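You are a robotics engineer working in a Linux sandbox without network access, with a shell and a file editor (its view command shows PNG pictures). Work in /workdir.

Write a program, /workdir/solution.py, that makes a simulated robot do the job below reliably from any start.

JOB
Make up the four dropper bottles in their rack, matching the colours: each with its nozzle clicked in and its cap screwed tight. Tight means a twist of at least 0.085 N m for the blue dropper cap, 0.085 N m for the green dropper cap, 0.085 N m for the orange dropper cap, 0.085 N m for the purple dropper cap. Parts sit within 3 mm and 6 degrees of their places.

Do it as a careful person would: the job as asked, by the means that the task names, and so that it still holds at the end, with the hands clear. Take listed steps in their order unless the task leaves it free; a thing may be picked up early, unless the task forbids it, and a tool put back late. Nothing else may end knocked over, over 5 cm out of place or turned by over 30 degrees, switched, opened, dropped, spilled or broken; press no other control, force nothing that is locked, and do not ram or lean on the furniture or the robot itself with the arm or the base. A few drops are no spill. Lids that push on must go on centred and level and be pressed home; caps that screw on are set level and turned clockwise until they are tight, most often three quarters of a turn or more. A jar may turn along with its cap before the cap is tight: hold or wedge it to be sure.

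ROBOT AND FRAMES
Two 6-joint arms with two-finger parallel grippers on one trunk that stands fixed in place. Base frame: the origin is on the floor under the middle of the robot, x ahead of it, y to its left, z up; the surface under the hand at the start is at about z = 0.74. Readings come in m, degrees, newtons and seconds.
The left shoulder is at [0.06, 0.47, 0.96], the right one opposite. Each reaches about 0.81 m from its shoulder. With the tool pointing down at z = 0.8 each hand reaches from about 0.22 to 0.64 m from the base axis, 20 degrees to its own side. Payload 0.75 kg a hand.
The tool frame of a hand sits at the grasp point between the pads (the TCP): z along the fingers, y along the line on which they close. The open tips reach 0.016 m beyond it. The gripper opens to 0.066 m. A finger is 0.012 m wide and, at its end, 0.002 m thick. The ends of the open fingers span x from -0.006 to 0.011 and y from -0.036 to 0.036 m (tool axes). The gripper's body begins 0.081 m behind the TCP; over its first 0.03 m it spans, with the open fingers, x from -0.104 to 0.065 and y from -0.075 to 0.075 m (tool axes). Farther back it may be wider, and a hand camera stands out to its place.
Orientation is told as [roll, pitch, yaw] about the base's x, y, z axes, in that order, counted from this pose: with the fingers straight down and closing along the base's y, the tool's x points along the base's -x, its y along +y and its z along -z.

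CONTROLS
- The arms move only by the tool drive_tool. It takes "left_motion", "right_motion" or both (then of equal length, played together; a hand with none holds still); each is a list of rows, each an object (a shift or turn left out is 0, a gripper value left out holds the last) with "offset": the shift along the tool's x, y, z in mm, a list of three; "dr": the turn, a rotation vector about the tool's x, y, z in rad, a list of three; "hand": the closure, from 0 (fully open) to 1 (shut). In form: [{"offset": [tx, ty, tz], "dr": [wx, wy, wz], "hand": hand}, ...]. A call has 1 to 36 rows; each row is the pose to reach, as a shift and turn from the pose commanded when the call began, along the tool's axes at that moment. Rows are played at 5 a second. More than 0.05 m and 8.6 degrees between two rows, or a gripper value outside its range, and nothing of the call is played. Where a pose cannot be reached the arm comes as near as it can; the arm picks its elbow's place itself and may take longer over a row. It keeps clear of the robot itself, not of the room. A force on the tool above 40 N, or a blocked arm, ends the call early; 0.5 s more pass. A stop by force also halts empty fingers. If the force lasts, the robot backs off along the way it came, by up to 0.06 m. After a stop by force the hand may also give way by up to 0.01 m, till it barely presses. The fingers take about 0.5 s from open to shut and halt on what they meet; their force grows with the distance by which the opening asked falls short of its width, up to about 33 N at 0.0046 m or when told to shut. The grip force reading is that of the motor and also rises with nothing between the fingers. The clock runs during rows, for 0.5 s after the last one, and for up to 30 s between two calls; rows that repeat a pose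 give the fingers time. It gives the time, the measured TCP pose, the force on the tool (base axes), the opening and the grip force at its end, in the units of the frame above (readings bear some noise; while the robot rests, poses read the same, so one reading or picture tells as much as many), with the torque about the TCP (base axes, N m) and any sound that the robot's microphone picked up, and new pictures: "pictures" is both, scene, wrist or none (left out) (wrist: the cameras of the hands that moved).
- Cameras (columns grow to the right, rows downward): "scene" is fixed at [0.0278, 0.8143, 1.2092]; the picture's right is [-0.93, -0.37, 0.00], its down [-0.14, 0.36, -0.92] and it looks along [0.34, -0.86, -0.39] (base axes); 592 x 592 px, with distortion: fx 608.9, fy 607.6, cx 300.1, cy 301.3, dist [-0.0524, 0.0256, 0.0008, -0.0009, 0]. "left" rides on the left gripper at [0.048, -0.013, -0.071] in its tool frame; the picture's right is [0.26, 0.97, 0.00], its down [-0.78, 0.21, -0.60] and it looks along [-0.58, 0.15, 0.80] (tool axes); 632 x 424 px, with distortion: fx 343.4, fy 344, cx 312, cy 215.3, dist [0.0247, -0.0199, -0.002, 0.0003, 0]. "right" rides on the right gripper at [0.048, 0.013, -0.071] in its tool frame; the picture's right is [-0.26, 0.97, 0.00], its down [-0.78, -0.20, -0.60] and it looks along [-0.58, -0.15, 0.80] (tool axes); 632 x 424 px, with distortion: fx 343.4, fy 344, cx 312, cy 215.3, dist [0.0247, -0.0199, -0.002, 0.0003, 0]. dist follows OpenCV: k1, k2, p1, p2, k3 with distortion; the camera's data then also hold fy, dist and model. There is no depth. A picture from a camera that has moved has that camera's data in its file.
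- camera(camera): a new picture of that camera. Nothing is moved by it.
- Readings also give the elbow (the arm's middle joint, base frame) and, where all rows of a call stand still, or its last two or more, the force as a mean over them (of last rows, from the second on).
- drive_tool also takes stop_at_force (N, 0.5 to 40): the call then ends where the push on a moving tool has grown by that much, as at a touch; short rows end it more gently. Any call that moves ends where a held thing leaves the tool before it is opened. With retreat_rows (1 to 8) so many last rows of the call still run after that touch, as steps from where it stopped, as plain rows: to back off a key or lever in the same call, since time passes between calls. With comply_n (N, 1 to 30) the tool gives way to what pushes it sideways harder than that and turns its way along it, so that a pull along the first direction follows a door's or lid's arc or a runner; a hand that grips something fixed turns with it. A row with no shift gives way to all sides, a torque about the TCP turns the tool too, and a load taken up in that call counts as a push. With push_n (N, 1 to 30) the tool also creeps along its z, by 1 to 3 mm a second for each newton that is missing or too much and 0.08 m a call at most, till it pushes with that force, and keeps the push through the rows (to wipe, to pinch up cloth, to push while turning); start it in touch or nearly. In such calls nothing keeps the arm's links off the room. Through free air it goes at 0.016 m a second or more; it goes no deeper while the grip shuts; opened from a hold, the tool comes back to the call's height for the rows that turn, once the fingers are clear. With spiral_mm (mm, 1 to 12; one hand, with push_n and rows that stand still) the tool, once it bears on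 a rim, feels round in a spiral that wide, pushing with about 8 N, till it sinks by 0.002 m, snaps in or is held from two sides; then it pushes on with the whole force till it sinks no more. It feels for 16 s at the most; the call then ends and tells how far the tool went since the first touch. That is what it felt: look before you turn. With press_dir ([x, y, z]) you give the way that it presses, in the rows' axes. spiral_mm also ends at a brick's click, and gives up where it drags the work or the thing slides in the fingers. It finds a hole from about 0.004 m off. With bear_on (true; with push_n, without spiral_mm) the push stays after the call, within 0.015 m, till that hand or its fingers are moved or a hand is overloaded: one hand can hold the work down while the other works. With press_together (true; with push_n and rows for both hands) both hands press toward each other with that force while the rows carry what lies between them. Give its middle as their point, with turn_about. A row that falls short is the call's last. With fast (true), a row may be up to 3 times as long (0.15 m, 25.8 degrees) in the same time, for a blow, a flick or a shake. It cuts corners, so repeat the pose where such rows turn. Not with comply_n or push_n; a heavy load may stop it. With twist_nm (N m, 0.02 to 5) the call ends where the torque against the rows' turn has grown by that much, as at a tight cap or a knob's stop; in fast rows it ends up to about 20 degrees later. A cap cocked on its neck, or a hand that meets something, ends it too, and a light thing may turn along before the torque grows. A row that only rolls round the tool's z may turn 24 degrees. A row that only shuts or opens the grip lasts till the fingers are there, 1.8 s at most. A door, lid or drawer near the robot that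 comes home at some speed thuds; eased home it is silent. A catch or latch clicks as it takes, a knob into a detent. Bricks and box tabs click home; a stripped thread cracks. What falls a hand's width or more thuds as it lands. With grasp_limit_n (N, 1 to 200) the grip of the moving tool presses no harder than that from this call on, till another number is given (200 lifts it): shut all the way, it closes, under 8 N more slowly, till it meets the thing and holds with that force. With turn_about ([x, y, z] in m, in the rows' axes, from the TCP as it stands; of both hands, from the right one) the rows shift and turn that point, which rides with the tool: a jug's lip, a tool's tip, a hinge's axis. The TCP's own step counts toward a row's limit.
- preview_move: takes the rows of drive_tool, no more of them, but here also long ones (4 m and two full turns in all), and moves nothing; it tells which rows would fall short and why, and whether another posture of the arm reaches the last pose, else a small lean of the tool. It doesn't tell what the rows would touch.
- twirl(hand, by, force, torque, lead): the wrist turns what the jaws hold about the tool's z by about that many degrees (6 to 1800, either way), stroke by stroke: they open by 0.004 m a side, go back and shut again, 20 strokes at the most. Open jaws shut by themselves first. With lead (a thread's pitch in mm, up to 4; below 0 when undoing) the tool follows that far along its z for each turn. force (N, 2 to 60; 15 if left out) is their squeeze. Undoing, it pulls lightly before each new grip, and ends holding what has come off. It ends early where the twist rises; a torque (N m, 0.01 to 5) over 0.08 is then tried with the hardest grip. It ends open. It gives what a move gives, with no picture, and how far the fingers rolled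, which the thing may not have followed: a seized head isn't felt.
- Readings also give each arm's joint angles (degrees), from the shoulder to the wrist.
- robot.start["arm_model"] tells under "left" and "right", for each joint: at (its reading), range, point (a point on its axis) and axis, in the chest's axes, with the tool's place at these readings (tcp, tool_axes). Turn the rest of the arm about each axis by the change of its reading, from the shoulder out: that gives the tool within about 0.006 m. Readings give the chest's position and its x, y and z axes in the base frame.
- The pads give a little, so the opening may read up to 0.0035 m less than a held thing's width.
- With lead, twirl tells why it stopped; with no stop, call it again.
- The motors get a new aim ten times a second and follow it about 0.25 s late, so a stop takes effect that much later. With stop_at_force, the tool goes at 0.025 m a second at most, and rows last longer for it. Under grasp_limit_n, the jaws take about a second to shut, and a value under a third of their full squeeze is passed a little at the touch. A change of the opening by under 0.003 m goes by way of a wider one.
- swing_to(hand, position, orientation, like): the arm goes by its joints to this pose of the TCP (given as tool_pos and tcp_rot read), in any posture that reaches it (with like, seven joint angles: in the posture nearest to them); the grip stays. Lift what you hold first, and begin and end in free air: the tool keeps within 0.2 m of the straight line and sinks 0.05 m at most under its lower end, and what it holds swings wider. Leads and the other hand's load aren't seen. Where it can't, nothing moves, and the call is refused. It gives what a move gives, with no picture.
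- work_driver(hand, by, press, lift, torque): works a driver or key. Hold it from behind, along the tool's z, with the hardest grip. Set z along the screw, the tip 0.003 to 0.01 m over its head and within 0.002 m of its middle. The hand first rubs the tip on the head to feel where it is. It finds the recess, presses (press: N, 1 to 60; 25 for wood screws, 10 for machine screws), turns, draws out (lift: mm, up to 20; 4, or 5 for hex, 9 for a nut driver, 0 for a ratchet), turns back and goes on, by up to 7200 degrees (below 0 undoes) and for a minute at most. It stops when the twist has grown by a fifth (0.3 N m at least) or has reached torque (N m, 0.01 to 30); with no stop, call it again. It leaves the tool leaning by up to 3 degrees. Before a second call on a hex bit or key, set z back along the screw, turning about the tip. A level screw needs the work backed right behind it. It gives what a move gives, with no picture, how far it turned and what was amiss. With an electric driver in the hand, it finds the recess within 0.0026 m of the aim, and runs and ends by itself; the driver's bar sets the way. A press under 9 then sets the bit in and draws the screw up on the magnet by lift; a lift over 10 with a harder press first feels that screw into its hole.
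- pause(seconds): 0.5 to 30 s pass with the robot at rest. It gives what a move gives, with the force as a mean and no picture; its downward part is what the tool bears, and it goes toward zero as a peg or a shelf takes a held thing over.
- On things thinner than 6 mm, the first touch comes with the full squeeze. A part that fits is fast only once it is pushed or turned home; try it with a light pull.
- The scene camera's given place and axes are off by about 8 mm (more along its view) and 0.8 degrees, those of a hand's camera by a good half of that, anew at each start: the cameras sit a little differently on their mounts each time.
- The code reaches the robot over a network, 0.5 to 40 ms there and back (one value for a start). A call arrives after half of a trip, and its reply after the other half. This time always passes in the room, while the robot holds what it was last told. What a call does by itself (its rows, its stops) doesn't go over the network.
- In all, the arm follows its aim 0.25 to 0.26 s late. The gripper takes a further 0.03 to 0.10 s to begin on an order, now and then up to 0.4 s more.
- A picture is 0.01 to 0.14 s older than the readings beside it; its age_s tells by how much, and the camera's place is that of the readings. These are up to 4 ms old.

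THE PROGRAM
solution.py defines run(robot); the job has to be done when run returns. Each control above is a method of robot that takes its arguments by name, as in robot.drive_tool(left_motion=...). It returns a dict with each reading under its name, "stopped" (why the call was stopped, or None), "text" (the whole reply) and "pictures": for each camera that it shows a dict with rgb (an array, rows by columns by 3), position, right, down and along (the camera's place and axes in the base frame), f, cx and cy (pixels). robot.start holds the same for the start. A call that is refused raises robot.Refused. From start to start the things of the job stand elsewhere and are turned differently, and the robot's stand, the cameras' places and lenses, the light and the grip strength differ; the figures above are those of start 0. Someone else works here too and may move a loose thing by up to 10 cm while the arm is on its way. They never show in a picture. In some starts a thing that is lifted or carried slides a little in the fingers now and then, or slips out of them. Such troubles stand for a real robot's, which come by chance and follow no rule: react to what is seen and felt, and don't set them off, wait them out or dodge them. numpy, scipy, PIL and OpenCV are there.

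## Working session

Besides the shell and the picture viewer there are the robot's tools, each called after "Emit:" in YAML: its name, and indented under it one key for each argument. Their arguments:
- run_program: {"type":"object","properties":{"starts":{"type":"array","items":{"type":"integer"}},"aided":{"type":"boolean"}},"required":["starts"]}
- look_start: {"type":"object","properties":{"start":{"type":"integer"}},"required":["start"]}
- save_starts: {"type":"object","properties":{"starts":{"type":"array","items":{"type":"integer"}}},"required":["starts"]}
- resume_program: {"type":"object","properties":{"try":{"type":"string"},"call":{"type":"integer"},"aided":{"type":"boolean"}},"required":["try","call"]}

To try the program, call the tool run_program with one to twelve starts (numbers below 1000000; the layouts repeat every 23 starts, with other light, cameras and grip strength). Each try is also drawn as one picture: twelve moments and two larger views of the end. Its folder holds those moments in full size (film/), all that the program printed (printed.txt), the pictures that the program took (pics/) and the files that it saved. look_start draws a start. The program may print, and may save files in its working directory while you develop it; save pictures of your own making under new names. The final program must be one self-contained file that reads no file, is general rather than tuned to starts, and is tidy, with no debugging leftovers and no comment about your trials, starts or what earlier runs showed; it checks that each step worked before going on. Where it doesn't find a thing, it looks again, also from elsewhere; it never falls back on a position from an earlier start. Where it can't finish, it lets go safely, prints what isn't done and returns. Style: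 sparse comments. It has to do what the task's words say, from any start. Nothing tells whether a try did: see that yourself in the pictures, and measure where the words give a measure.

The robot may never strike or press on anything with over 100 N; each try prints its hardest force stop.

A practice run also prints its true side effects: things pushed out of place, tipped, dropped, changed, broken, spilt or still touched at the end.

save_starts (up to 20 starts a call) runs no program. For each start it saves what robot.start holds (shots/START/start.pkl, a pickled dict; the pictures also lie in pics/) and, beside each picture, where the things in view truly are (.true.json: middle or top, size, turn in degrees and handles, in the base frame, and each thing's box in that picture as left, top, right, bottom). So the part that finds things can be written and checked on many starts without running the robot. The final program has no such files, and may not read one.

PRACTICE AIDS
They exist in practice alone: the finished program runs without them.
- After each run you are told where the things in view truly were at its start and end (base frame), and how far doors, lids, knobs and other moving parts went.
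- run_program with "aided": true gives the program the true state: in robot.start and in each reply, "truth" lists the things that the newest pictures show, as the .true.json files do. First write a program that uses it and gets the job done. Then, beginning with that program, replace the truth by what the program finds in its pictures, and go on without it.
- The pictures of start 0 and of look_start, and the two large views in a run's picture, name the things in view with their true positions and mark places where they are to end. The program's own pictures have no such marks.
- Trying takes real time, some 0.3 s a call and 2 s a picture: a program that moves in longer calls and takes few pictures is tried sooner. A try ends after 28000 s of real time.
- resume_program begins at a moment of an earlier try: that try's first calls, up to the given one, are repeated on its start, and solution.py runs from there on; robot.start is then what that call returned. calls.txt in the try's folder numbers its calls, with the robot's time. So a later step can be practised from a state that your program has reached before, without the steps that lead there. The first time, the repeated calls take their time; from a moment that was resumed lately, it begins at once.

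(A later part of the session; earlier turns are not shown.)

```bash
cd /workdir && ls && wc -l src/*.py && cat src/b_arm.py
```

```text
__pycache__
b0.py
cal1.py
cal2.py
cal3.py
carve.py
cl.py
dev
e1.py
e2.py
e3.py
e4.py
ed.py
fin.py
fr1.py
ims.py
lg.py
mk.sh
mont.py
o.sh
off.py
old
out.txt
pic.py
pics
plotl.py
resume.txt
runs
shots
sm.py
solution.py
src
start0
t1.py
t10.py
t11.py
t12.py
t13.py
t14.py
t15.py
t16.py
t17.py
t18.py
t19.py
t2.py
t20.py
t21.py
t22.py
t23.py
t24.py
t25.py
t26.py
t27.py
t28.py
t29.py
t3.py
t30.py
t31.py
t32.py
t33.py
t34.py
t35.py
t36.py
t37.py
t38.py
t39.py
t4.py
t40.py
t41.py
t42.py
t43.py
t44.py
t45.py
t46.py
t47.py
t48.py
t49.py
t5.py
t50.py
t51.py
t52.py
t53.py
t54.py
t55.py
t56.py
t57.py
t58.py
t59.py
t6.py
t60.py
t61.py
t62.py
t63.py
t64.py
t65.py
t66.py
t67.py
t68.py
t69.py
t7.py
t70.py
t8.py
t9.py
tab.py
v
  120 src/a_kin.py
  233 src/b_arm.py
   59 src/c_hand.py
  120 src/d_view.py
  123 src/e_rack.py
  134 src/f_part.py
  147 src/g_find.py
  122 src/h_world.py
  169 src/i_plan.py
  172 src/j_job.py
  457 src/k_work.py
   11 src/l_run.py
 1867 total


# For each joint: sag and friction, each as a fixed angle and an angle per metre of lever.
LAG = np.array([[0, 0, .08, 0], [.19, 2.68, .06, 1.62], [-.22, .75, .31, .63], [.04, 5.07, .22, 1.57], [-.02, 2.03, .2, 2.46],
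                [0, 0, .19, 0]]) * DEG
STIFFNESS = np.array([43., 265., 250., 25., 80., 25.])
LIGHT = np.array([1, 0, 0, 1, 1, 1])


def lag(q, way):
    """How far the motors' aims must lie beyond joints that travel in these directions."""
    heights = np.array([0.6 * c[1][2] + 0.4 * c[2][2] for c in map(chain, q + 1e-5 * np.eye(7, 6))])
    lever = (heights[:6] - heights[6]) / 1e-5
    return LAG[:, 0] + LAG[:, 1] * lever + way * (LAG[:, 2] + LAG[:, 3] * abs(lever))


class Arm:
    """One arm: calibrated kinematics, and motion that allows for sag and joint friction."""

    def __init__(self, job, name):
        self.job, self.name = job, name
        start = job.robot.start
        model, chest = start['arm_model'][name], np.array(start['chest position'])
        self.side = 1 if name == 'left' else -1
        self.signs = np.array([-self.side, 1, 1, -self.side, 1, -self.side])
        self.shoulder = chest + model['point'][1]
        pic, axes = start['pictures'][name], np.array(model['tool_axes'])
        self.mount_p = axes @ (pic['position'] - chest - model['tcp'])
        self.mount_R = rot(rotvec(axes @ np.c_[pic['right'], pic['down'], pic['along']]))
        self.set_errors(np.zeros(17))
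        self.rest = np.array([self.side * 15, -25, 110, 0, 92, 0]) * DEG
        self.read(start)
        self.way, self.trim, self.push = np.zeros((3, 6))
        self.target, self.aim, self.synced = self.q, self.q, False
        self.closure, self.held, self.handle, self.casts = 0., None, None, []

    def set_errors(self, e):
        """Joint zeros, shift and tilt of the arm's foot, shift and turn of the camera."""
        self.errors, self.zero = e, e[:6]
        self.foot_p, self.foot_R = self.shoulder + e[6:9], rot([e[9], e[10], 0])
        self.cam_p, self.cam_R = self.mount_p + e[11:14], self.mount_R @ rot(e[14:17])

    def joints_at(self, p, R, joints):
        """Joint angles finer than their readings."""
        q = unchain(p - self.shoulder, R)
        q = flip(q) if q is not None and joints[4] < 0 else q
        return q if q is not None and abs(q - joints).max() < DEG else joints

    def read(self, reply):
        n = self.name
        R = Rotation.from_euler('xyz', reply[n + '_tcp_rot'], degrees=True).as_matrix() @ TOOL_DOWN
        joints = np.array(reply[n + '_joint angles'])[[0, 1, 3, 4, 5, 6]] * self.signs * DEG
        self.q = self.joints_at(reply[n + '_tool_pos'], R, joints)
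        self.width, self.squeeze = reply[n + '_grip_width'], reply[n + '_finger_force']
        self.force, self.torque = np.array(reply[n + '_contact_force']), np.array(reply[n + '_wrist_torque'])

    def links(self, q):
        elbow, wrist, p, R = chain(q + self.zero)
        F = self.foot_R
        return self.foot_p + F @ elbow, self.foot_p + F @ wrist, self.foot_p + F @ p, F @ R

    def pose(self, q=None):
        return self.links(self.q if q is None else q)[2:]

    def camera(self, q):
        p, R = self.pose(q)
        return p + R @ self.cam_p, R @ self.cam_R

    def facing(self, p):
        return bearing(p - self.shoulder)

    def solve(self, p, R, near=None, slack=0.):
        """Joint readings for a true pose, clear of limits and singular postures, or None."""
        q = unchain(self.foot_R.T @ (p - self.foot_p), self.foot_R.T @ R)
        if q is None:
            return None
        flipped = abs(q[3]) > np.pi / 2 if near is None else near[4] < 0
        q = (flip(q) if flipped else q) - self.zero
        return q if np.all(q > LOW - slack) and np.all(q < HIGH + slack) and abs(q[4]) > 14 * DEG - slack else None

    def jacobian(self, q):
        p, R = self.pose(q)
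        moved = [self.pose(q + 1e-5 * d) for d in np.eye(6)]
        return np.array([np.r_[a - p, rotvec(B @ R.T)] for a, B in moved]).T / 1e-5

    def through(self, poses):
        """Joint path from the present target through poses that lie close together."""
        path = [self.solve(p, R, self.target, 4 * DEG) for p, R in poses]
        if any(q is None for q in path):
            raise Fault('out of reach of the %s arm' % self.name)
        return path

    def line(self, p, R):
        p0, R0 = self.pose(self.target)
        turn = rotvec(R0.T @ R)
        n = int(max(1, np.ceil(norm(p - p0) / 0.012), np.ceil(norm(turn) / (5 * DEG))))
        return self.through((p0 + (p - p0) * k / n, R0 @ rot(turn * k / n)) for k in range(1, n + 1))

    def swing(self, q):
        """Go by the joints. This also sets the commanded pose afresh; rows count from it."""
        self.way = np.where(abs(q - self.q) > 0.5 * DEG, np.sign(q - self.q), 0)
        self.target, self.aim = q, q + lag(q, self.way)
        self.trim, self.push = np.zeros((2, 6))
        _, _, p, R = chain(self.aim)
        self.synced = False
        reply = self.job.call('swing_to', hand=self.name, position=(p + self.shoulder).tolist(),
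                              orientation=Rotation.from_matrix(R @ TOOL_DOWN).as_euler('xyz', degrees=True).tolist(),
                              like=np.insert(self.aim * self.signs / DEG, 2, 0.).tolist())
        if reply['stopped']:
            raise Fault('the %s arm stopped: %s' % (self.name, reply['stopped']))
        self.synced = True

    def glide(self, q, splits=2):
        """Swing, in shorter legs or as rows if the robot refuses."""
        try:
            self.swing(q)
        except Refusal:
            if not splits:
                return self.follow(np.linspace(self.q, q, 4)[1:])
            self.glide((self.q + q) / 2, splits - 1)
            self.glide(q, splits - 1)

    def send(self, aims, **options):
        """Play motor aims as rows."""
        rows, todo = [self.aim], list(aims) + [aims[-1]]
        while todo:
            (_, _, a, A), (_, _, b, B) = chain(rows[-1]), chain(todo[0])
            if norm(b - a) > 0.04 or norm(rotvec(A.T @ B)) > 8 * DEG:
                todo.insert(0, (rows[-1] + todo[0]) / 2)
            else:
                rows.append(todo.pop(0))
        for first in range(1, len(rows), 36):
            _, _, p0, R0 = chain(self.aim)
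            motion = [{'offset': (R0.T @ (p - p0) * 1000).tolist(), 'dr': rotvec(R0.T @ R).tolist(), 'hand': self.closure}
                      for _, _, p, R in map(chain, rows[first:first + 36])]
            reply = self.job.call('drive_tool', **{self.name + '_motion': motion}, **options)
            self.aim = rows[first:first + 36][-1]
            if reply['stopped'] or 'out of reach' in reply['text']:
                self.target, self.synced = self.q, False
                raise Fault('the %s arm stopped: %s' % (self.name, reply['stopped'] or 'out of reach'))

    def follow(self, path):
        if not self.synced:
            self.swing(self.q)
        aims = []
        for q in path:
            way = np.where(abs(q - self.target) > 0.03 * DEG, np.sign(q - self.target), self.way)
            self.target, self.way, self.trim = q, way, self.trim * (way == self.way)
            aims.append(q + lag(q, way) + self.trim)
        self.push = np.zeros(6)
        self.send(aims)

    def move(self, p, R):
        self.follow(self.line(p, R))

    def press(self, force, poses=()):
        """Bear down from the shoulder, staying or going through poses. Joints at rest are left amid their friction, where they stick."""
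        if poses:
            z = self.pose()[0][2]
            level, *path = self.through((np.r_[p[:2], z], R) for p, R in [self.pose(self.target)] + poses)
        else:
            level, *path = [np.r_[self.target[0], self.q[1], self.target[2:]]] * 2
        miss = (level - self.q) * [1, 1, 1, 1, 1, 0]
        self.trim = np.clip(self.trim * self.push.any() + 0.7 * miss * (abs(miss) > 0.05 * DEG), -1.5 * DEG, 1.5 * DEG)
        aims = []
        for before, q in zip([level] + path, path):
            self.way = np.where(abs(q - before) > 0.04 * DEG, np.sign(q - before), [0, 1, 0, 0, 0, 0])
            self.target, self.push = q, -force * self.jacobian(q)[2] / STIFFNESS
            aims.append(q + lag(q, self.way) + self.trim + self.push)
        self.send(aims)

    def plunge(self, drop, force=3.5):
        """Go down by the shoulder until something bears the tool. Returns whether it did within the drop."""
        top = self.pose()[0][2]
        for _ in range(12):
            before = self.pose()[0][2]
            self.press(force)
            if top - self.pose()[0][2] > drop or before - self.pose()[0][2] < 0.0004:
                break
        return top - self.pose()[0][2] <= drop

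    def relax(self):
        """Stop pressing and stay."""
        self.target, self.way, self.trim = self.q, np.zeros(6), np.zeros(6)
        self.follow([self.q])

    def shift(self, by):
        p, R = self.pose(self.target)
        self.move(p + by, R)

    def settle(self, p, R, point, across=0.0005, up=0.0012, tries=8):
        """Move to a pose, and correct it until a point of the tool is in its place. The elbow is too coarse for the last of that."""
        self.move(p, R)
        goal = self.target
        for k in range(tries + 1):
            a, A = self.pose()
            miss = p + R @ point - a - A @ point
            coarse, high = k < 2 and (norm(miss[:2]) > 0.003 or norm(rotvec(R @ A.T)) > 1.2 * DEG), abs(miss[2]) > up
            if k == tries or self.force[2] > 15 or not coarse and not high and norm(miss[:2]) < across:
                break
            if coarse:
                step = goal - self.q
                step[abs(step) < np.array([.06, .08, .12, .2, .2, .4]) * DEG] = 0
            else:
                J, n = self.jacobian(self.q), 2 + high
                J, ease = (J[:3] + np.cross(J[3:].T, A @ point).T)[:n], np.diag([.1, high, 0, 1, 1, 0])
                step = ease @ J.T @ np.linalg.solve(J @ ease @ J.T + 1e-4 * np.eye(n), miss[:n])
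                step[abs(step) < np.array([.02, 0, 0, .04, .04, 0]) * DEG] = 0
            way = np.where(step == 0, self.way * LIGHT, np.sign(step))
            aim = np.where(way == self.way, self.aim + step, self.q + step + lag(self.q, way))
            self.way = way
            self.send([aim])
        self.target, self.trim = self.q, np.clip(self.aim - self.q - lag(self.q, self.way), -0.7 * DEG, 0.7 * DEG)
        if norm(miss) > 0.006:
            raise Blocked('the %s hand is held up' % self.name)

    def sink(self, drop):
        """Go straight down. Returns whether something stopped the tool."""
        p, R = self.pose(self.target)
        for depth in np.linspace(0, drop, int(drop / 0.003) + 2)[1:]:
            self.move(p - UP * depth, R)
            if depth - (p[2] - self.pose()[0][2]) > 0.004:
                self.relax()
                return True
        return False

    def grip(self, width, force=200):
        """Open to a width, or shut (width 0) with a limited force."""
        if not self.synced:
            self.swing(self.q)
        self.closure = float(np.clip(1 - width / 0.066, 0, 1))
        self.way, self.trim = self.way * LIGHT, self.trim * LIGHT
        self.send([np.where(LIGHT, self.aim, self.q + lag(self.q, 0))] * (1 if width else 3), grasp_limit_n=force)
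```

```bash
cd /workdir && cat src/a_kin.py src/c_hand.py src/d_view.py
```

```text
import collections
import contextlib
import functools
import itertools

import cv2
import numpy as np
from scipy.linalg import block_diag
from scipy.ndimage import map_coordinates
from scipy.optimize import least_squares
from scipy.spatial.transform import Rotation

DEG = np.pi / 180
UP = np.array([0., 0., 1.])
TOOL_DOWN = np.diag([-1., 1., -1.])
FLANGE = np.array([[0., 0., 1.], [0., 1., 0.], [-1., 0., 0.]])
CRANK, UPPER, FORE, HAND = 0.05955, 0.3, 0.3, 0.1997
LOW, HIGH = np.array([-120, -60, 40, -125, -100, -168]) * DEG, np.array([120, 66, 160, 125, 121, 168]) * DEG


def unit(v):
    v = np.asarray(v, float)
    return v / (np.linalg.norm(v) + 1e-12)


def norm(v):
    return float(np.linalg.norm(v))


def rot(v):
    return cv2.Rodrigues(np.asarray(v, float))[0]


def rotvec(R):
    return Rotation.from_matrix(R).as_rotvec()


def rx(a):
    c, s = np.cos(a), np.sin(a)
    return np.array([[1, 0, 0], [0, c, -s], [0, s, c]])


def ry(a):
    c, s = np.cos(a), np.sin(a)
    return np.array([[c, 0, s], [0, 1, 0], [-s, 0, c]])


def rz(a):
    c, s = np.cos(a), np.sin(a)
    return np.array([[c, -s, 0], [s, c, 0], [0, 0, 1]])


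def heading(a):
    return np.array([np.cos(a), np.sin(a), 0.])


def wrap(a):
    return (a + np.pi) % (2 * np.pi) - np.pi


def bearing(v):
    return float(np.arctan2(v[1], v[0]))


def tool(azimuth, tilt=0., spin=0.):
    """Tool axes for fingers that point along an azimuth, tilted up from straight down."""
    return rz(azimuth) @ ry(-tilt) @ rz(spin) @ TOOL_DOWN


def frame(axis):
    """Axes whose z is the given one."""
    return rz(bearing(axis)) @ ry(np.arccos(np.clip(axis[2], -1, 1))) @ rz(-bearing(axis))


def circle(n):
    t = np.arange(n) * 2 * np.pi / n
    return np.c_[np.cos(t), np.sin(t), 0 * t]


class Fault(Exception):
    """A step did not work."""


class Refusal(Fault):
    """The robot would not make a move."""


class Blocked(Fault):
    """Something keeps a hand from where it should be."""


def chain(q):
    """Elbow, wrist, TCP and tool axes, from the shoulder."""
    waist = rz(q[0])
    fore = waist @ ry(q[1] + q[2] - np.pi / 2)
    elbow = waist @ ry(q[1]) @ [CRANK, 0, UPPER]
    wrist = elbow + fore[:, 0] * FORE
    R = fore @ rx(q[3]) @ ry(q[4]) @ rx(q[5]) @ FLANGE
    return elbow, wrist, wrist + R[:, 2] * HAND, R


def unchain(p, R):
    """Joint angles (elbow up, wrist not flipped) for a TCP pose from the shoulder, or None."""
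    w = p - R[:, 2] * HAND
    r, d, upper = np.hypot(w[0], w[1]), norm(w), np.hypot(CRANK, UPPER)
    c = (d * d - upper ** 2 - FORE ** 2) / (2 * upper * FORE)
    if abs(c) >= 1:
        return None
    bend, crank = np.arccos(c), np.arctan2(CRANK, UPPER)
    q0 = np.arctan2(w[1], w[0])
    q1 = np.arctan2(r, w[2]) - np.arctan2(FORE * np.sin(bend), upper + FORE * c) - crank
    q2 = bend + crank
    W = (rz(q0) @ ry(q1 + q2 - np.pi / 2)).T @ R @ FLANGE.T
    return np.array([q0, q1, q2, np.arctan2(W[1, 0], -W[2, 0]), np.arccos(np.clip(W[0, 0], -1, 1)),
                     np.arctan2(W[0, 1], W[0, 2])])


def flip(q):
    return np.array([q[0], q[1], q[2], wrap(q[3] + np.pi), -q[4], wrap(q[5] + np.pi)])



def block(x0, x1, half_y, z0, z1, *more):
    return [(-1, 0, 0, -x0), (1, 0, 0, x1), (0, 1, 0, half_y), (0, 0, -1, -z0), (0, 0, 1, z1), *more]


class Hand:
    """The hand as convex pieces in tool axes, mirrored in y; each plane is (normal, offset)."""

    def __init__(self, width):
        h = width / 2
        finger = block(-.027, .027, h + .036, -.07, .016, (0, -1, 0, -h), (0, 1, .4, h + .0084),
                       (1, 0, .3, .0108), (-1, 0, .3, .0108))
        pieces = [finger, block(-.033, .028, .076, -.1, -.066), block(.028, .064, .027, -.092, -.066),
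                  block(-.042, .022, .026, -.137, -.09), block(-.114, -.03, .024, -.136, -.094, (.4, 0, 1, -.1356)),
                  block(-.025, .025, .025, -.23, -.137)]
        self.starts = np.cumsum([0] + [len(p) for p in pieces[:-1]])
        planes = np.array(sum(pieces, []), float)
        self.planes = planes / np.linalg.norm(planes[:, :3], axis=1)[:, None]
        skin = [np.linspace([x, -h, .016], [x, h, .016], 9) for x in (-.005, .005)]  # What the tips sweep as they shut.
        for planes in np.split(self.planes, self.starts[1:]):
            trios = planes[np.array(list(itertools.combinations(range(len(planes)), 3)))]
            trios = trios[abs(np.linalg.det(trios[:, :, :3])) > 1e-6]
            v = np.linalg.solve(trios[:, :, :3], trios[:, :, 3:])[:, :, 0]
            v = v[(v @ planes[:, :3].T - planes[:, 3]).max(1) < 1e-6]
            v = np.vstack([v, v * [1, -1, 1]])
            on = abs(abs(v * [0, 1, 0]) @ planes[:, :3].T + (v * [1, 0, 1]) @ planes[:, :3].T - planes[:, 3]) < 1e-6
            for i, j in itertools.combinations(range(len(v)), 2):
                across = v[i, 1] * v[j, 1] < 0
                if (on[i] & on[j]).sum() >= 2 and (not across or len(planes) < 9 and abs(v[i] - v[j])[[0, 2]].max() < 1e-6):
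                    skin.append(np.linspace(v[i], v[j], int(norm(v[i] - v[j]) / 0.012) + 2))
        self.skin = np.unique(np.vstack(skin).round(4), axis=0)

    def distance(self, p, R, points):
        local = (points - p) @ R
        local[:, 1] = abs(local[:, 1])
        return np.maximum.reduceat(local @ self.planes[:, :3].T - self.planes[:, 3], self.starts, axis=1).min(1)

    def hides(self, eye, points, margin, held=None):
        """Whether a finger or a held part lies between the camera and each point, all in tool axes."""
        rays = points - eye
        length = np.linalg.norm(rays, axis=1)[:, None]
        along = eye + (rays / length)[:, None] * np.minimum(np.arange(0.02, 0.125, 0.003), length)[:, :, None]
        along[:, :, 1] = abs(along[:, :, 1]) - 0.001 - 0.08 * np.maximum(0, 0.014 - along[:, :, 2])
        planes = self.planes[:self.starts[1]]
        gaps = (along @ planes[:, :3].T - planes[:, 3]).max(2).min(1)
        if held and held.arm:
            balls = held.balls(-eye, np.eye(3))
            gaps = np.minimum(gaps, (np.linalg.norm(np.cross((rays / length)[:, None], balls[:, :3]), axis=2) - balls[:, 3]).min(1))
        return gaps < margin


@functools.lru_cache(None)
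def hand_of(millimetres):
    return Hand(millimetres / 1000)


def hand(width):
    return hand_of(int(round(width * 1000)))


TABLE = 0.74
HUES = {'blue': 221, 'green': 126, 'orange': 23, 'purple': 267}
CELL, CORNER, GRID = 0.002, np.array([0.14, -0.76]), (360, 790)


def cell_of(p):
    """Row and column in maps of the table."""
    index = np.rint((np.asarray(p)[..., :2] - CORNER) / CELL).astype(int)
    return np.clip(index[..., 0], 0, GRID[0] - 1), np.clip(index[..., 1], 0, GRID[1] - 1)


def disc(radius):
    n = 2 * int(round(radius / CELL)) + 1
    return cv2.getStructuringElement(cv2.MORPH_ELLIPSE, (n, n))


def sample(image, uv):
    return map_coordinates(image, [uv[..., 1], uv[..., 0]], output=np.float32, order=1, mode='nearest')


def screened(eye, points, balls):
    """Whether some ball lies between the eye and each point."""
    rays, centres = points - eye, balls[:, :3] - eye
    along = np.clip(centres @ rays.T / (rays * rays).sum(1), 0, 1)
    return (np.linalg.norm(along[..., None] * rays - centres[:, None], axis=2) < balls[:, 3:]).any(0)


class View:
    """A picture from a hand camera, free of distortion and colour cast."""

    def __init__(self, arm, pic, things=()):
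        self.arm, self.width, self.held = arm, arm.width, arm.held
        self.things = {part: part.balls() for part in things if not part.lost}
        R = rot(rotvec(np.c_[pic['right'], pic['down'], pic['along']])) @ arm.mount_R.T
        self.q = arm.joints_at(pic['position'] - R @ arm.mount_p, R, arm.q)
        self.K = np.array([[pic['f'], 0, pic['cx']], [0, pic['fy'], pic['cy']], [0, 0, 1]])
        rgb = cv2.undistort(np.asarray(pic['rgb'], np.float32), self.K, np.asarray(pic['dist'], float))
        some = rgb[::4, ::4].reshape(-1, 3)
        pale = some[(some.max(1) > 90) & (some.max(1) < 245) & (some.min(1) > 0.7 * some.max(1))]
        if len(pale) > 500:
            arm.casts.append(np.median(pale / pale.mean(1)[:, None], axis=0))
        cast = np.median(arm.casts, axis=0) if arm.casts else np.ones(3)
        r, g, b = cv2.split(np.minimum(rgb / cast, 255 / cast.max()).astype(np.float32))
        self.grey, self.red, self.green = (r + g + b) / 3, r - (g + b) / 2, (g - b) * 0.866
        self.tints = {}
        self.place()

    def place(self):
        self.eye, self.axes = self.arm.camera(self.q)
        self.tcp, self.tool = self.arm.pose(self.q)

    def tint(self, colour):
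        """How much of a colour each pixel has, and the mask of that colour."""
        if colour not in self.tints:
            c, s = float(np.cos(HUES[colour] * DEG)), float(np.sin(HUES[colour] * DEG))
            along, across = c * self.red + s * self.green, c * self.green - s * self.red
            purity = cv2.GaussianBlur(along - 0.2 * self.grey, (0, 0), .7) - 1.5 * abs(cv2.GaussianBlur(across, (0, 0), .7))
            self.tints[colour] = along, (purity > 2.5).astype(np.uint8)
        return self.tints[colour]

    def project(self, points):
        local = (points - self.eye) @ self.axes
        return local[..., :2] / np.maximum(local[..., 2:], 1e-3) * self.K[[0, 1], [0, 1]] + self.K[:2, 2]

    def rays(self, uv):
        """In camera axes."""
        return np.c_[(uv - self.K[:2, 2]) / self.K[[0, 1], [0, 1]], np.ones(len(uv))]

    def onto(self, rays, z):
        way = rays @ self.axes.T
        return self.eye + way * ((z - self.eye[2]) / np.minimum(way[:, 2], -1e-6))[:, None]

    def sees(self, points, margin=0.002, part=None):
        """Whether points (of a part) are in the picture, and not behind the fingers or what else they hold."""
        uv = self.project(points)
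        inside = np.all((uv > 5) & (uv < np.array(self.grey.shape[::-1]) - 6), axis=1)
        held = None if self.held is part else self.held
        return inside & ~hand(self.width).hides(self.arm.cam_p, (points - self.tcp) @ self.tool, margin, held)

    def unhidden(self):
        """Mask of the pixels that the fingers leave free."""
        v, u = np.mgrid[3:self.grey.shape[0]:8, 3:self.grey.shape[1]:8]
        free = self.sees(self.eye + self.rays(np.c_[u.ravel(), v.ravel()]) @ self.axes.T * 0.3, 0.004).reshape(u.shape)
        return cv2.resize(free.astype(np.uint8), self.grey.shape[::-1], interpolation=cv2.INTER_NEAREST)

    def from_above(self, image, z):
        """The image as a map of the plane at this height."""
        H = self.K @ self.axes.T @ np.c_[[0, CELL, 0], [CELL, 0, 0], np.r_[CORNER, z] - self.eye]
        flat = cv2.warpPerspective(image.astype(np.float32), H, GRID[::-1], flags=cv2.INTER_LINEAR | cv2.WARP_INVERSE_MAP)
        return flat * (H[2, 0] * np.arange(GRID[1]) + H[2, 1] * np.arange(GRID[0])[:, None] + H[2, 2] > 0)

    def edges(self, colour, uv, outward, reach):
        """Offsets along the normals to where a colour (or, for None, darkness) ends; nan where it does not."""
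        steps = np.arange(-reach - 2.5, reach + 2.51, 0.5)
        line = uv[:, None] + outward[:, None] * steps[:, None]
        grey, inner, outer = sample(self.grey, line), np.s_[:, 1:-9], np.s_[:, 9:-1]
        fall = grey[:, 2:] - grey[:, :-2]
        if colour:
            tint, mask = [sample(image, line) for image in self.tint(colour)]
            rich, fall = tint / (grey + 10), np.hypot(0.7 * fall, np.maximum(0, tint[:, :-2] - tint[:, 2:]))
            valid = (np.maximum(mask[:, :-10], mask[inner]) > 0.3) & (rich[outer] < 0.5 * rich[inner])
        else:
            valid = grey[inner] < 0.85 * grey[outer]
        middle = fall[:, 4:-4]
        valid &= (middle >= fall[:, 3:-5]) & (middle >= fall[:, 5:-3])
        best = np.argmax(valid * middle / (1 + (steps[5:-5] / reach) ** 2), axis=1)
        rows = np.arange(len(uv))
        near = np.clip(fall[rows[:, None], best[:, None] + np.arange(9)], 0, None) ** 2
        offset = steps[5:-5][best] + near @ (np.arange(-4, 5) * 0.5) / (near.sum(1) + 1e-9)
        return np.where(valid[rows, best], offset, np.nan)


def normals(view, points, tangents, outward):
    """Image points of a curve and their normals toward the outward side."""
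    uv = view.project(points)
    n = (view.project(points + 1e-4 * tangents) - uv) @ [[0, 1], [-1, 0]]
    n *= np.sign((n * (view.project(points + 1e-4 * outward) - uv)).sum(1))[:, None]
    return uv, n / (np.linalg.norm(n, axis=1)[:, None] + 1e-12)
```

```bash
cd /workdir && cat src/e_rack.py src/f_part.py src/g_find.py
```

```text
RACK_SIZE, RACK_TOP, WELL_FLOOR = np.array([0.236, 0.064]), TABLE + 0.022, TABLE + 0.006
RING, WELLS = 0.0214, dict(zip(HUES, 0.058 * np.arange(-1.5, 2)))


def well(rack, colour, z=RACK_TOP):
    """The rack's pose is (x, y, yaw)."""
    return np.r_[rack[:2], z] + heading(rack[2]) * WELLS[colour]


def spot_rack(view):
    """The best row of coloured rings in a view: score, rack pose and ring centres."""
    r = np.hypot(*np.mgrid[-14:15, -14:15]) * CELL
    band, rim = (r > RING - 0.004) & (r < RING), (r > RING + 0.003) & (r < RING + 0.0066)
    kernel = band / band.sum() - rim / rim.sum()
    peaks = {}
    for colour in HUES:
        fit = cv2.filter2D(view.from_above(view.tint(colour)[1], RACK_TOP), -1, kernel)
        cells = np.argwhere((fit > 0.25) & (fit == cv2.dilate(fit, disc(0.012))))
        peaks[colour] = sorted(((fit[tuple(c)], np.r_[CORNER + c * CELL, RACK_TOP]) for c in cells), key=lambda p: -p[0])[:8]
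    best = 0, None, {}
    for first, second in itertools.combinations(HUES, 2):
        for (_, a), (_, b) in itertools.product(peaks[first], peaks[second]):
            step = (b - a) / (WELLS[second] - WELLS[first])
            if abs(norm(step) - 1) > 0.15:
                continue
            middle = a - step * WELLS[first]
            rings = {c: next(((s, p) for s, p in peaks[c] if norm(p - middle - step * WELLS[c]) < 0.007), None) for c in HUES}
            score = sum(ring[0] for ring in rings.values() if ring)
            if score > best[0]:
                best = score, np.r_[middle[:2], bearing(step)], {c: ring[1] for c, ring in rings.items() if ring}
    return best


def ring_rays(view, colour, centre):
    """Rays to the outer edge of a ring that lies near the centre."""
    out = circle(32)
    scale = view.K[0, 0] / norm(centre - view.eye)
    shape = np.c_[np.ones(32), out[:, :2], out[:, 0] ** 2 - out[:, 1] ** 2, 2 * out[:, 0] * out[:, 1]]
    seen, radius = view.sees(centre + out * RING), np.full(32, RING)
    for reach in (0.005, 0.0025):
        uv, n = normals(view, centre + out * radius[:, None], np.cross(UP, out), out)
        offset = view.edges(colour, uv, n, np.ceil(max(2, reach * scale)))
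        good = seen & np.isfinite(offset)
        rays = view.rays(uv + n * np.nan_to_num(offset)[:, None])
        found = np.linalg.norm(view.onto(rays, RACK_TOP) - centre, axis=1) - RING
        weight = good * 1.
        for _ in range(6):
            fit = np.linalg.solve(shape.T * weight @ shape + np.diag([.3, .01, .01, .3, .3]), shape.T * weight @ found)
            weight = good / (1 + ((found - shape @ fit) * scale / 0.6) ** 2)
        radius = RING + shape @ fit
    return rays[weight > 0.4] if (weight > 0.4).sum() >= 10 else rays[:0]


def ring_misses(view, rings, rack):
    """In pixels."""
    points = view.onto(np.vstack(list(rings.values())), RACK_TOP)
    centres = np.repeat([well(rack, c) for c in rings], [len(r) for r in rings.values()], axis=0)
    return (np.linalg.norm(points - centres, axis=1) - RING) * view.K[0, 0] / np.linalg.norm(points - view.eye, axis=1)


def sight_rack(views, within):
    """The rack's rough pose and the ring edges of those views that agree on it."""
    spots = [(view, *spot_rack(view)) for view in views]
    spots = [s for s in spots if s[1] > 0.9]
    agree = lambda a, b: norm((a[2] - b[2])[:2]) < within and abs(wrap(a[2][2] - b[2][2])) < 4 * within + 0.03
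    if not spots:
        return None, []
    best = max(spots, key=lambda a: sum(b[1] ** 3 for b in spots if agree(a, b)) + 0.1 * a[1])
    sights = [(s[0], {c: ring_rays(s[0], c, p) for c, p in s[3].items()}) for s in spots if agree(s, best)]
    return best[2], [(view, rings) for view, rings in sights if sum(len(r) > 0 for r in rings.values()) >= 2]


def fit_rack(sights, rack):
    def errors(x):
        return np.concatenate([ring_misses(view, rings, rack + x * 0.01) for view, rings in sights] + [x * [1, 1, 0.5]])

    return rack + least_squares(errors, np.zeros(3), loss='soft_l1', f_scale=0.5).x * 0.01


def finger_outline(view):
    """Image points and normals along the ends of both fingers."""
    t, curves = np.linspace(0, 1, 7)[:, None], []
    for side in (-1, 1):
        corner, back = np.array([-0.0032, side * (view.width / 2 + 0.00095), 0.0176]), np.array([-0.345, side * 0.091, -1])
        curves += [(corner + (0.0013 + 0.0038 * t) * [1, 0, 0], [1, 0, 0], UP), (corner + (0.003 + 0.012 * t) * back, back, [-1, 0, 0])]
    points, along, outward = [np.vstack([np.broadcast_to(c[i], (7, 3)) for c in curves]) @ view.tool.T for i in range(3)]
    return normals(view, view.tcp + points, along, outward)


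def finger_edges(views, reach):
    uv, n = finger_outline(views[0])
    offsets = np.ma.masked_invalid([view.edges(None, uv, n, reach) for view in views])
    return views[0], uv + n * np.ma.median(offsets, axis=0).filled(np.nan)[:, None]


def calibrate(arms, sights, rack):
    """Fit both arms' errors and the rack's pose to the rings and fingertips seen. Returns that pose and each view's miss."""
    spread = np.r_[np.array([1, 1, 1, 2.5, 1.5, 2.5]) * DEG, .004, .004, .006, [.3 * DEG] * 2, [.005] * 3, [.4 * DEG] * 3]

    def ring_errors(x):
        for arm, errors in zip(arms, x[3:].reshape(2, -1)):
            arm.set_errors(errors * spread)
        for view, _ in sights:
            view.place()
        return [ring_misses(view, rings, rack + x[:3] * 0.01) for view, rings in sights]

    def all_errors(x):
        errors = [w * m for w, m in zip(weights, ring_errors(x))] + [x[3:]]
        for view, found in fingers:
            uv, n = finger_outline(view)
            errors.append(6 * np.arcsinh(np.nan_to_num(((found - uv) * n).sum(1)) / 3))
        return np.concatenate(errors)

    x, weights, fingers = np.r_[np.zeros(3), arms[0].errors / spread, arms[1].errors / spread], np.ones(len(sights)), []
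    for reach in (14, 5, 3, 3):
        x = least_squares(all_errors, x, max_nfev=12, xtol=1e-4).x
        rms = np.array([np.sqrt(np.mean(m ** 2)) for m in ring_errors(x)])
        weights = 1 / np.sqrt(1 + (rms / (2 * np.median(rms))) ** 4)
        own = [[view for view, _ in sights if view.arm is arm] for arm in arms]
        fingers = [finger_edges(views, reach) for views in own if len(views) > 3]
    return rack + x[:3] * 0.01, rms


# Convex pieces of each part as (height over its base, radius) in mm.
PROFILES = {'bottle': [[(0, 15), (48, 15), (53, 13.5), (56, 9)], [(56, 7.4), (68, 7.4)]],
            'nozzle': [[(0, 3.8), (2, 4.7), (7, 4.7)], [(7, 7.1), (9, 7.1)], [(9, 5.5), (17, 5.5), (24, 1.8)]],
            'cap': [[(0, 11.1), (18, 11), (34, 8.6), (36, 7.4)]]}
LABEL = 0.026, 0.0458, 0.01505, 0.00566
# Height of a fitted part's middle over that of its bottle.
SEAT = {'bottle': 0., 'nozzle': 0.039, 'cap': 0.041}
SHADING = 0.00008


class Part:
    """A bottle, nozzle or cap. Its pose is its middle and its axis; while held, both are in tool axes."""

    def __init__(self, kind, colour, p=None, top=None):
        self.kind, self.colour, self.name = kind, colour, '%s %s' % (colour, kind)
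        self.p, self.axis, self.arm, self.top = p, UP, None, top
        self.lost, self.placed, self.tight = True, False, False
        self.tries = self.faults = 0
        self.height = PROFILES[kind][-1][-1][0] / 1000
        self.pieces = [np.array(piece) / 1000 - [self.height / 2, 0] for piece in PROFILES[kind]]
        z, r = np.vstack(self.pieces).T
        along = np.linspace(z[0] + r[0] / 2, z[-1] - r[-1] / 2, 6)
        self.beads = np.c_[along, np.maximum(np.interp(along, z, r), 0.007) * 1.05]

    @property
    def capped(self):
        return self.top is not None and self.top.kind == 'cap'

    def take_on(self, top):
        """A nozzle or cap becomes part of this bottle."""
        if top.arm:
            top.arm.held = None
        self.top, top.p, top.arm, top.placed, top.lost = top, None, None, True, False

    def pose(self, p=None, R=None):
        if self.arm is None:
            return self.p, self.axis
        p, R = self.arm.pose() if p is None else (p, R)
        return p + R @ self.p, R @ self.axis

    def balls(self, *tool_pose):
        p, axis = self.pose(*tool_pose)
        beads = np.vstack([self.beads, self.top.beads + [SEAT[self.top.kind], 0]]) if self.top else self.beads
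        return np.c_[p + beads[:, :1] * axis, beads[:, 1]]

    def depth(self, axis):
        """How far it reaches below its middle."""
        z, r = np.vstack(self.pieces).T
        return (r * np.hypot(axis[0], axis[1]) - z * axis[2]).max()

    def silhouette(self, view, p, axis):
        out, hulls, found = circle(24) @ frame(axis).T, [], []
        for piece in self.pieces[-2:] if self.placed else self.pieces:
            points = (p + piece[:, :1, None] * axis + piece[:, 1:, None] * out * 1.006).reshape(-1, 3)
            uv = view.project(points)
            order = cv2.convexHull(uv.astype(np.float32), returnPoints=False)[:, 0]
            corners = np.c_[points, uv][np.r_[order, order[0]]]
            sides = np.diff(corners[:, 3:], axis=0)
            lengths = np.r_[0, np.cumsum(np.linalg.norm(sides, axis=1) + 1e-9)]
            n = sides @ [[0, -1], [1, 0]] / np.diff(lengths)[:, None]
            at = np.linspace(0, lengths[-1], int(np.clip(lengths[-1] / 3, 12, 60)), endpoint=False) + 0.01
            side = np.minimum(np.searchsorted(lengths, at) - 1, len(n) - 1)
            share = ((at - lengths[side]) / np.diff(lengths)[side])[:, None]
            found.append(np.c_[corners[side] * (1 - share) + corners[side + 1] * share, n[side]])
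            hulls.append((n, (n * corners[:-1, 3:]).sum(1)))
        for i, j in itertools.permutations(range(len(found)), 2):
            found[i] = found[i][(found[i][:, 3:5] @ hulls[j][0].T - hulls[j][1]).max(1) > 0.3]
        found = np.vstack(found)
        return [(self.colour, found[:, :3], found[:, 3:5], found[:, 5:])]

    def label(self, view, p, axis):
        """The edges of a bottle's coloured band, and of its mouth."""
        low, high, radius, mouth = LABEL
        out, base, sight = circle(40) @ frame(axis).T, p - axis * self.height / 2, view.eye - p
        front = out[(out @ sight - radius) * (high - low) * view.K[0, 0] > 3.5 * sight @ sight]
        curves = [(self.colour, base + axis * z + front * radius, np.cross(axis, front), way * axis) for z, way in ((low, -1), (high, 1))]
        across = sight - axis * (sight @ axis)
        if norm(across) > 0.45 * norm(sight):
            c = radius / norm(across)
            for side in (-1, 1):
                limb = c * unit(across) + side * np.sqrt(max(0, 1 - c * c)) * np.cross(axis, unit(across))
                curves.append((self.colour, base + np.linspace(low + 0.003, high - 0.003, 8)[:, None] * axis + limb * radius, axis, limb))
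        top = base + axis * self.height
        if not self.top and unit(view.eye - top) @ axis > 0.4:
            curves.append((None, top + out[::2] * mouth, np.cross(axis, out[::2]), out[::2]))
        return [(colour, points, *normals(view, points, along, outward)) for colour, points, along, outward in curves if len(points)]

    def outline(self, view, p, axis):
        if self.kind != 'bottle':
            return self.silhouette(view, p, axis)
        return self.label(view, p, axis) + (self.top.silhouette(view, p + SEAT[self.top.kind] * axis, axis) if self.top else [])

    def measure(self, view, p, axis, reach):
        """For each visible point of the outline: how it moves with pose and girth, and how far off the edge is (pixels)."""
        rows = [np.zeros((0, 8))]
        if (p - view.eye) @ view.axes[:, 2] < 0.045:
            return rows[0]
        others = np.vstack([np.zeros(4)] + [balls for part, balls in view.things.items() if part is not self and norm(balls[0, :3] - p) < 0.12])
        for colour, points, uv, n in self.outline(view, p, axis):
            seen = view.sees(points, 0.0004, self) & ~screened(view.eye, points, others)
            if seen.any():
                points, uv, n = points[seen], uv[seen], n[seen]
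                scale = view.K[0, 0] / ((points - view.eye) @ view.axes[:, 2:])
                shift = np.c_[n, -(n * view.rays(uv)[:, :2]).sum(1)] * scale @ view.axes.T
                offset = view.edges(colour, uv, n, np.ceil(max(1.5, reach * scale.mean())))
                rows.append(np.c_[shift, np.cross(points - p, shift), scale, offset])
        return np.vstack(rows)

    def fit(self, views, p, axis, spread, axes=np.eye(3), reach=0.005):
        """Refine a pose, trusted to the spread (shifts and turns, in the given axes). Returns it and the share of edges met.

        A far reach may catch on print or on a neighbour, so a short one is tried too."""
        fits = [self.converge(views, p, axis, spread, axes, [*first, .003, .002, .001, .001]) for first in ([reach, 0.6 * reach], [])]
        return max(fits, key=lambda fit: fit[2] - 0.03 * norm((fit[0] - p) @ axes / spread[:3]))

    def converge(self, views, p, axis, spread, axes, reaches):
        root = block_diag(axes, axes, 1) * np.r_[spread, SHADING]
        x, pose = np.zeros(7), (p, axis)
        for reach in reaches:
            rows = [np.zeros((0, 8))] + [self.measure(view, *pose, reach) for view in views]
            trust = np.concatenate([np.full(len(r), min(1, 25 / (len(r) + 1))) for r in rows])
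            rows = np.vstack(rows)
            found = np.isfinite(rows[:, 7])
            if found.sum() < 6:
                return p, axis, 0.
            A, b, step, x[6] = rows[found, :7] @ root, rows[found, 7], np.zeros(7), 0
            for tolerance in (6, 2, 1, 0.7):
                weight = trust[found] / (1 + ((b - A @ step) / tolerance) ** 2) / 0.4 ** 2
                step = np.linalg.solve(A.T * weight @ A + np.eye(7), A.T * weight @ b - x)
            x += step
            pose = p + (root @ x)[:3], rot((root @ x)[3:6]) @ axis
        return *pose, float((1 / (1 + ((b - A @ step) / 1.2) ** 4)) @ trust[found] / (trust.sum() + 2))


TRAY_FLOOR, TRAY_RIM, TRAY_STRIP = TABLE + 0.004, TABLE + 0.012, TABLE + 0.016
LEAFLET_WIDTH, LEAFLET_TOP = 0.42, TABLE + 0.27
CELLS = CORNER + CELL * np.indices(GRID).transpose(1, 2, 0)


def within_box(middle, yaw, size):
    """How far each map cell lies inside a rectangle."""
    return (np.asarray(size) / 2 - abs((CELLS - middle[:2]) @ rz(yaw)[:2, :2])).min(2)


def chart_trays(views):
    """A height map of the table and its dark trays."""
    maps = []
    for view in views:
        free = view.unhidden()
        flat = view.from_above(view.grey / np.percentile(view.grey[free > 0], 70), TRAY_RIM)
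        maps.append(np.where(view.from_above(free, TRAY_RIM) > 0.99, flat, np.inf))
    maps = np.sort(maps, axis=0)
    top = np.minimum(np.take_along_axis(maps, np.isfinite(maps).sum(0)[None] // 2, 0)[0], 2).astype(np.float32)
    ground = np.full(GRID, TABLE)
    dark = cv2.morphologyEx((top < 0.55).astype(np.uint8), cv2.MORPH_OPEN, disc(0.02))
    for outline in cv2.findContours(dark, cv2.RETR_EXTERNAL, cv2.CHAIN_APPROX_NONE)[0]:
        middle, size, angle = cv2.minAreaRect(np.float32(CORNER + CELL * outline[:, 0, ::-1]))
        if 0.15 < min(size) and max(size) < 0.28:
            inside = within_box(middle, angle * DEG, size)
            ground[inside > -0.002] = TRAY_RIM
            ground[inside > 0.008] = TRAY_FLOOR
            creases = 1 - top / cv2.morphologyEx(top, cv2.MORPH_CLOSE, disc(0.008))
            for way in rz(angle * DEG)[:2, :2].T:
                row = np.rint((CELLS - middle) @ way / CELL).astype(int) + 100
                depth = np.bincount(row[inside > 0.016], creases[inside > 0.016].clip(0, 0.4), 200) / (min(size) / CELL)
                edge = 65 + np.argmax(depth[65:135])
                if depth[edge] > 0.15:
                    side = 1 if depth[edge + 5:edge + 19].sum() > depth[edge - 18:edge - 4].sum() else -1
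                    ground[(inside > 0) & (abs(row - edge - 8 * side) <= 9)] = TRAY_STRIP
    return ground


def crossing(a, u, b, v):
    """Where rays from two points pass closest, and how far apart they are there."""
    n = np.cross(u, v)
    s, t = [(np.cross(b - a, w) * n).sum(1) / ((n * n).sum(1) + 1e-12) for w in (v, u)]
    p, q = a + s[:, None] * u, b + t[:, None] * v
    return (p + q) / 2, np.where((s > 0) & (np.linalg.norm(n, axis=1) > 0.15), np.linalg.norm(p - q, axis=1), np.inf)


def chart_leaflet(views):
    """A height map of the leaning leaflet, from its print seen from two places; None if it is not found."""
    sift, matcher, marks, cloud = cv2.SIFT_create(600), cv2.BFMatcher(), [], [np.zeros((0, 3))]
    for view in views:
        points, looks = sift.detectAndCompute(view.grey.clip(0, 255).astype(np.uint8), view.unhidden())
        if len(points) > 20:
            marks.append((view.eye, view.rays(cv2.KeyPoint_convert(points)) @ view.axes.T, looks))
    for (a, u, first), (b, v, second) in itertools.combinations(marks, 2):
        pairs = [(m.queryIdx, m.trainIdx) for m, n in matcher.knnMatch(first, second, k=2) if m.distance < 0.75 * n.distance]
        if pairs:
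            i, j = np.array(pairs).T
            points, apart = crossing(a, u[i], b, v[j])
            cloud.append(points[(apart < 0.003) & (points[:, 2] > RACK_TOP + 0.008) & (points[:, 2] < LEAFLET_TOP) & (points[:, 0] < 1)])
    cloud = np.vstack(cloud)
    if len(cloud) < 30:
        return None
    a, b, c = cloud[np.random.default_rng(0).integers(len(cloud), size=(3, 400))]
    planes = [(n, n @ p) for p, n in zip(a, map(unit, np.cross(b - a, c - a))) if 0.2 < abs(n[2]) < 0.9]
    on = max((cloud[abs(cloud @ n - d) < 0.006] for n, d in planes), key=len, default=[])
    if len(on) < 30:
        return None
    n = np.linalg.svd(on - on.mean(0), full_matrices=False)[2][2]
    across = unit(np.cross(UP, n))
    spots = np.sort(on @ across)
    run = max(np.split(spots, np.flatnonzero(np.diff(spots) > 0.05) + 1), key=len)
    low, high = min(run[1] - 0.02, run[-2] - LEAFLET_WIDTH), max(run[-2] + 0.02, run[1] + LEAFLET_WIDTH)
    ramp = (n @ on.mean(0) - CELLS @ n[:2]) / n[2] + 0.006
    return np.where((CELLS @ across[:2] > low) & (CELLS @ across[:2] < high), np.clip(ramp, TABLE, LEAFLET_TOP), TABLE)


def attitudes(kind, lying):
    """The ways in which a part can rest."""
    if lying:
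        return [rz(yaw) @ ry({'nozzle': 101, 'cap': 92, 'bottle': 90}[kind] * DEG) @ UP for yaw in np.arange(8) * np.pi / 4]
    return [UP] if kind == 'bottle' else [UP, -UP]


def nearest_views(views, p, count):
    seeing = [view for view in views if view.sees(p[None], 0.004)[0]]
    return sorted(seeing, key=lambda view: norm(view.eye - p))[:count]


def fit_resting(part, views, p, axis, rough=False):
    spread, axes = [.008, .008, .0012] + ([.002] * 3 if abs(axis[2]) > 0.9 else [.002, .04, .4]), rz(bearing(axis))
    if rough:
        return part.converge(views, p, axis, spread, axes, (.008, .005, .002))
    return part.fit(views, p, axis, spread, axes, 0.008)


def coloured_spots(views, colour, z, radius):
    """Places at this height that show the colour, within the radius, in most views."""
    spots = [np.zeros((0, 3))]
    for view in views:
        _, _, boxes, middles = cv2.connectedComponentsWithStats(view.tint(colour)[1])
        points = view.onto(view.rays(middles), z)
        away = (points - view.eye) * [1, 1, 0]
        points += away / np.linalg.norm(away, axis=1)[:, None] * (radius - 0.005) * 1.6
        area = boxes[:, 4] * np.linalg.norm(points - view.eye, axis=1) ** 2 / view.K[0, 0] ** 2
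        spots.append(points[(area > 4e-5) & (area < 2e-3) & (abs(points[:, :2] - [0.48, 0]) < [0.32, 0.8]).all(1)])
    spots = np.vstack(spots)
    hits, looks = np.zeros((2, len(spots)))
    for view in views:
        apart = sample(cv2.distanceTransform(1 - view.tint(colour)[1], cv2.DIST_L2, 3), view.project(spots))
        seen = view.sees(spots, 0.006)
        hits += seen / (1 + (apart * np.linalg.norm(spots - view.eye, axis=1) / view.K[0, 0] / radius) ** 2)
        looks += seen
    share, kept = hits / (looks + 0.3), []
    for i in np.argsort(-share):
        if share[i] > 0.45 and all(norm(spots[i] - p) > 0.012 for p in kept):
            kept.append(spots[np.linalg.norm(spots - spots[i], axis=1) < 0.01].mean(0))
            kept.append(spots[i])
    return kept[::2]


def search(views, wanted, ground, taken):
    """Where the views show these loose parts, all of one colour."""
    found, colour = [], wanted[0].colour
    for lying, z, radius in ((False, TABLE + 0.016, 0.005), (False, TABLE + 0.037, 0.012), (True, TABLE + 0.012, 0.006)):
        for spot in coloured_spots(views, colour, z, radius):
            settled = [p for score, _, p, _ in found if score > 0.75]
            floor = ground[cell_of(spot + 0.012 * circle(8))].min()
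            if floor > RACK_TOP or any(norm((spot - p)[:2]) < 0.014 for p in settled + taken):
                continue
            near = nearest_views(views, spot, 6)
            for part in wanted if len(near) >= min(2, len(views)) else []:
                if lying or (part.kind == 'bottle') == (radius > 0.01):
                    tries = [fit_resting(part, near[:4], np.r_[spot[:2], floor + part.depth(axis)], axis, rough=True)
                             for axis in attitudes(part.kind, lying)]
                    p, axis, score = max(tries, key=lambda t: t[2] + 0.04 * t[1][2])
                    if score > 0.3:
                        p, axis, score = fit_resting(part, near, np.r_[p[:2], floor + part.depth(axis)], axis)
                        found.append((score - 0.05 * lying, part, np.r_[p[:2], floor + part.depth(axis)], axis))
        if set(wanted) == {part for score, part, _, _ in found if score > 0.75}:
            break
    best = {}
    for score, part, p, axis in sorted(found, key=lambda f: -f[0]):
        if score > 0.5 and part not in best and all(norm((p - other)[:2]) > 0.014 for other in taken + [p for p, _ in best.values()]):
            best[part] = p, axis
    return best
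```

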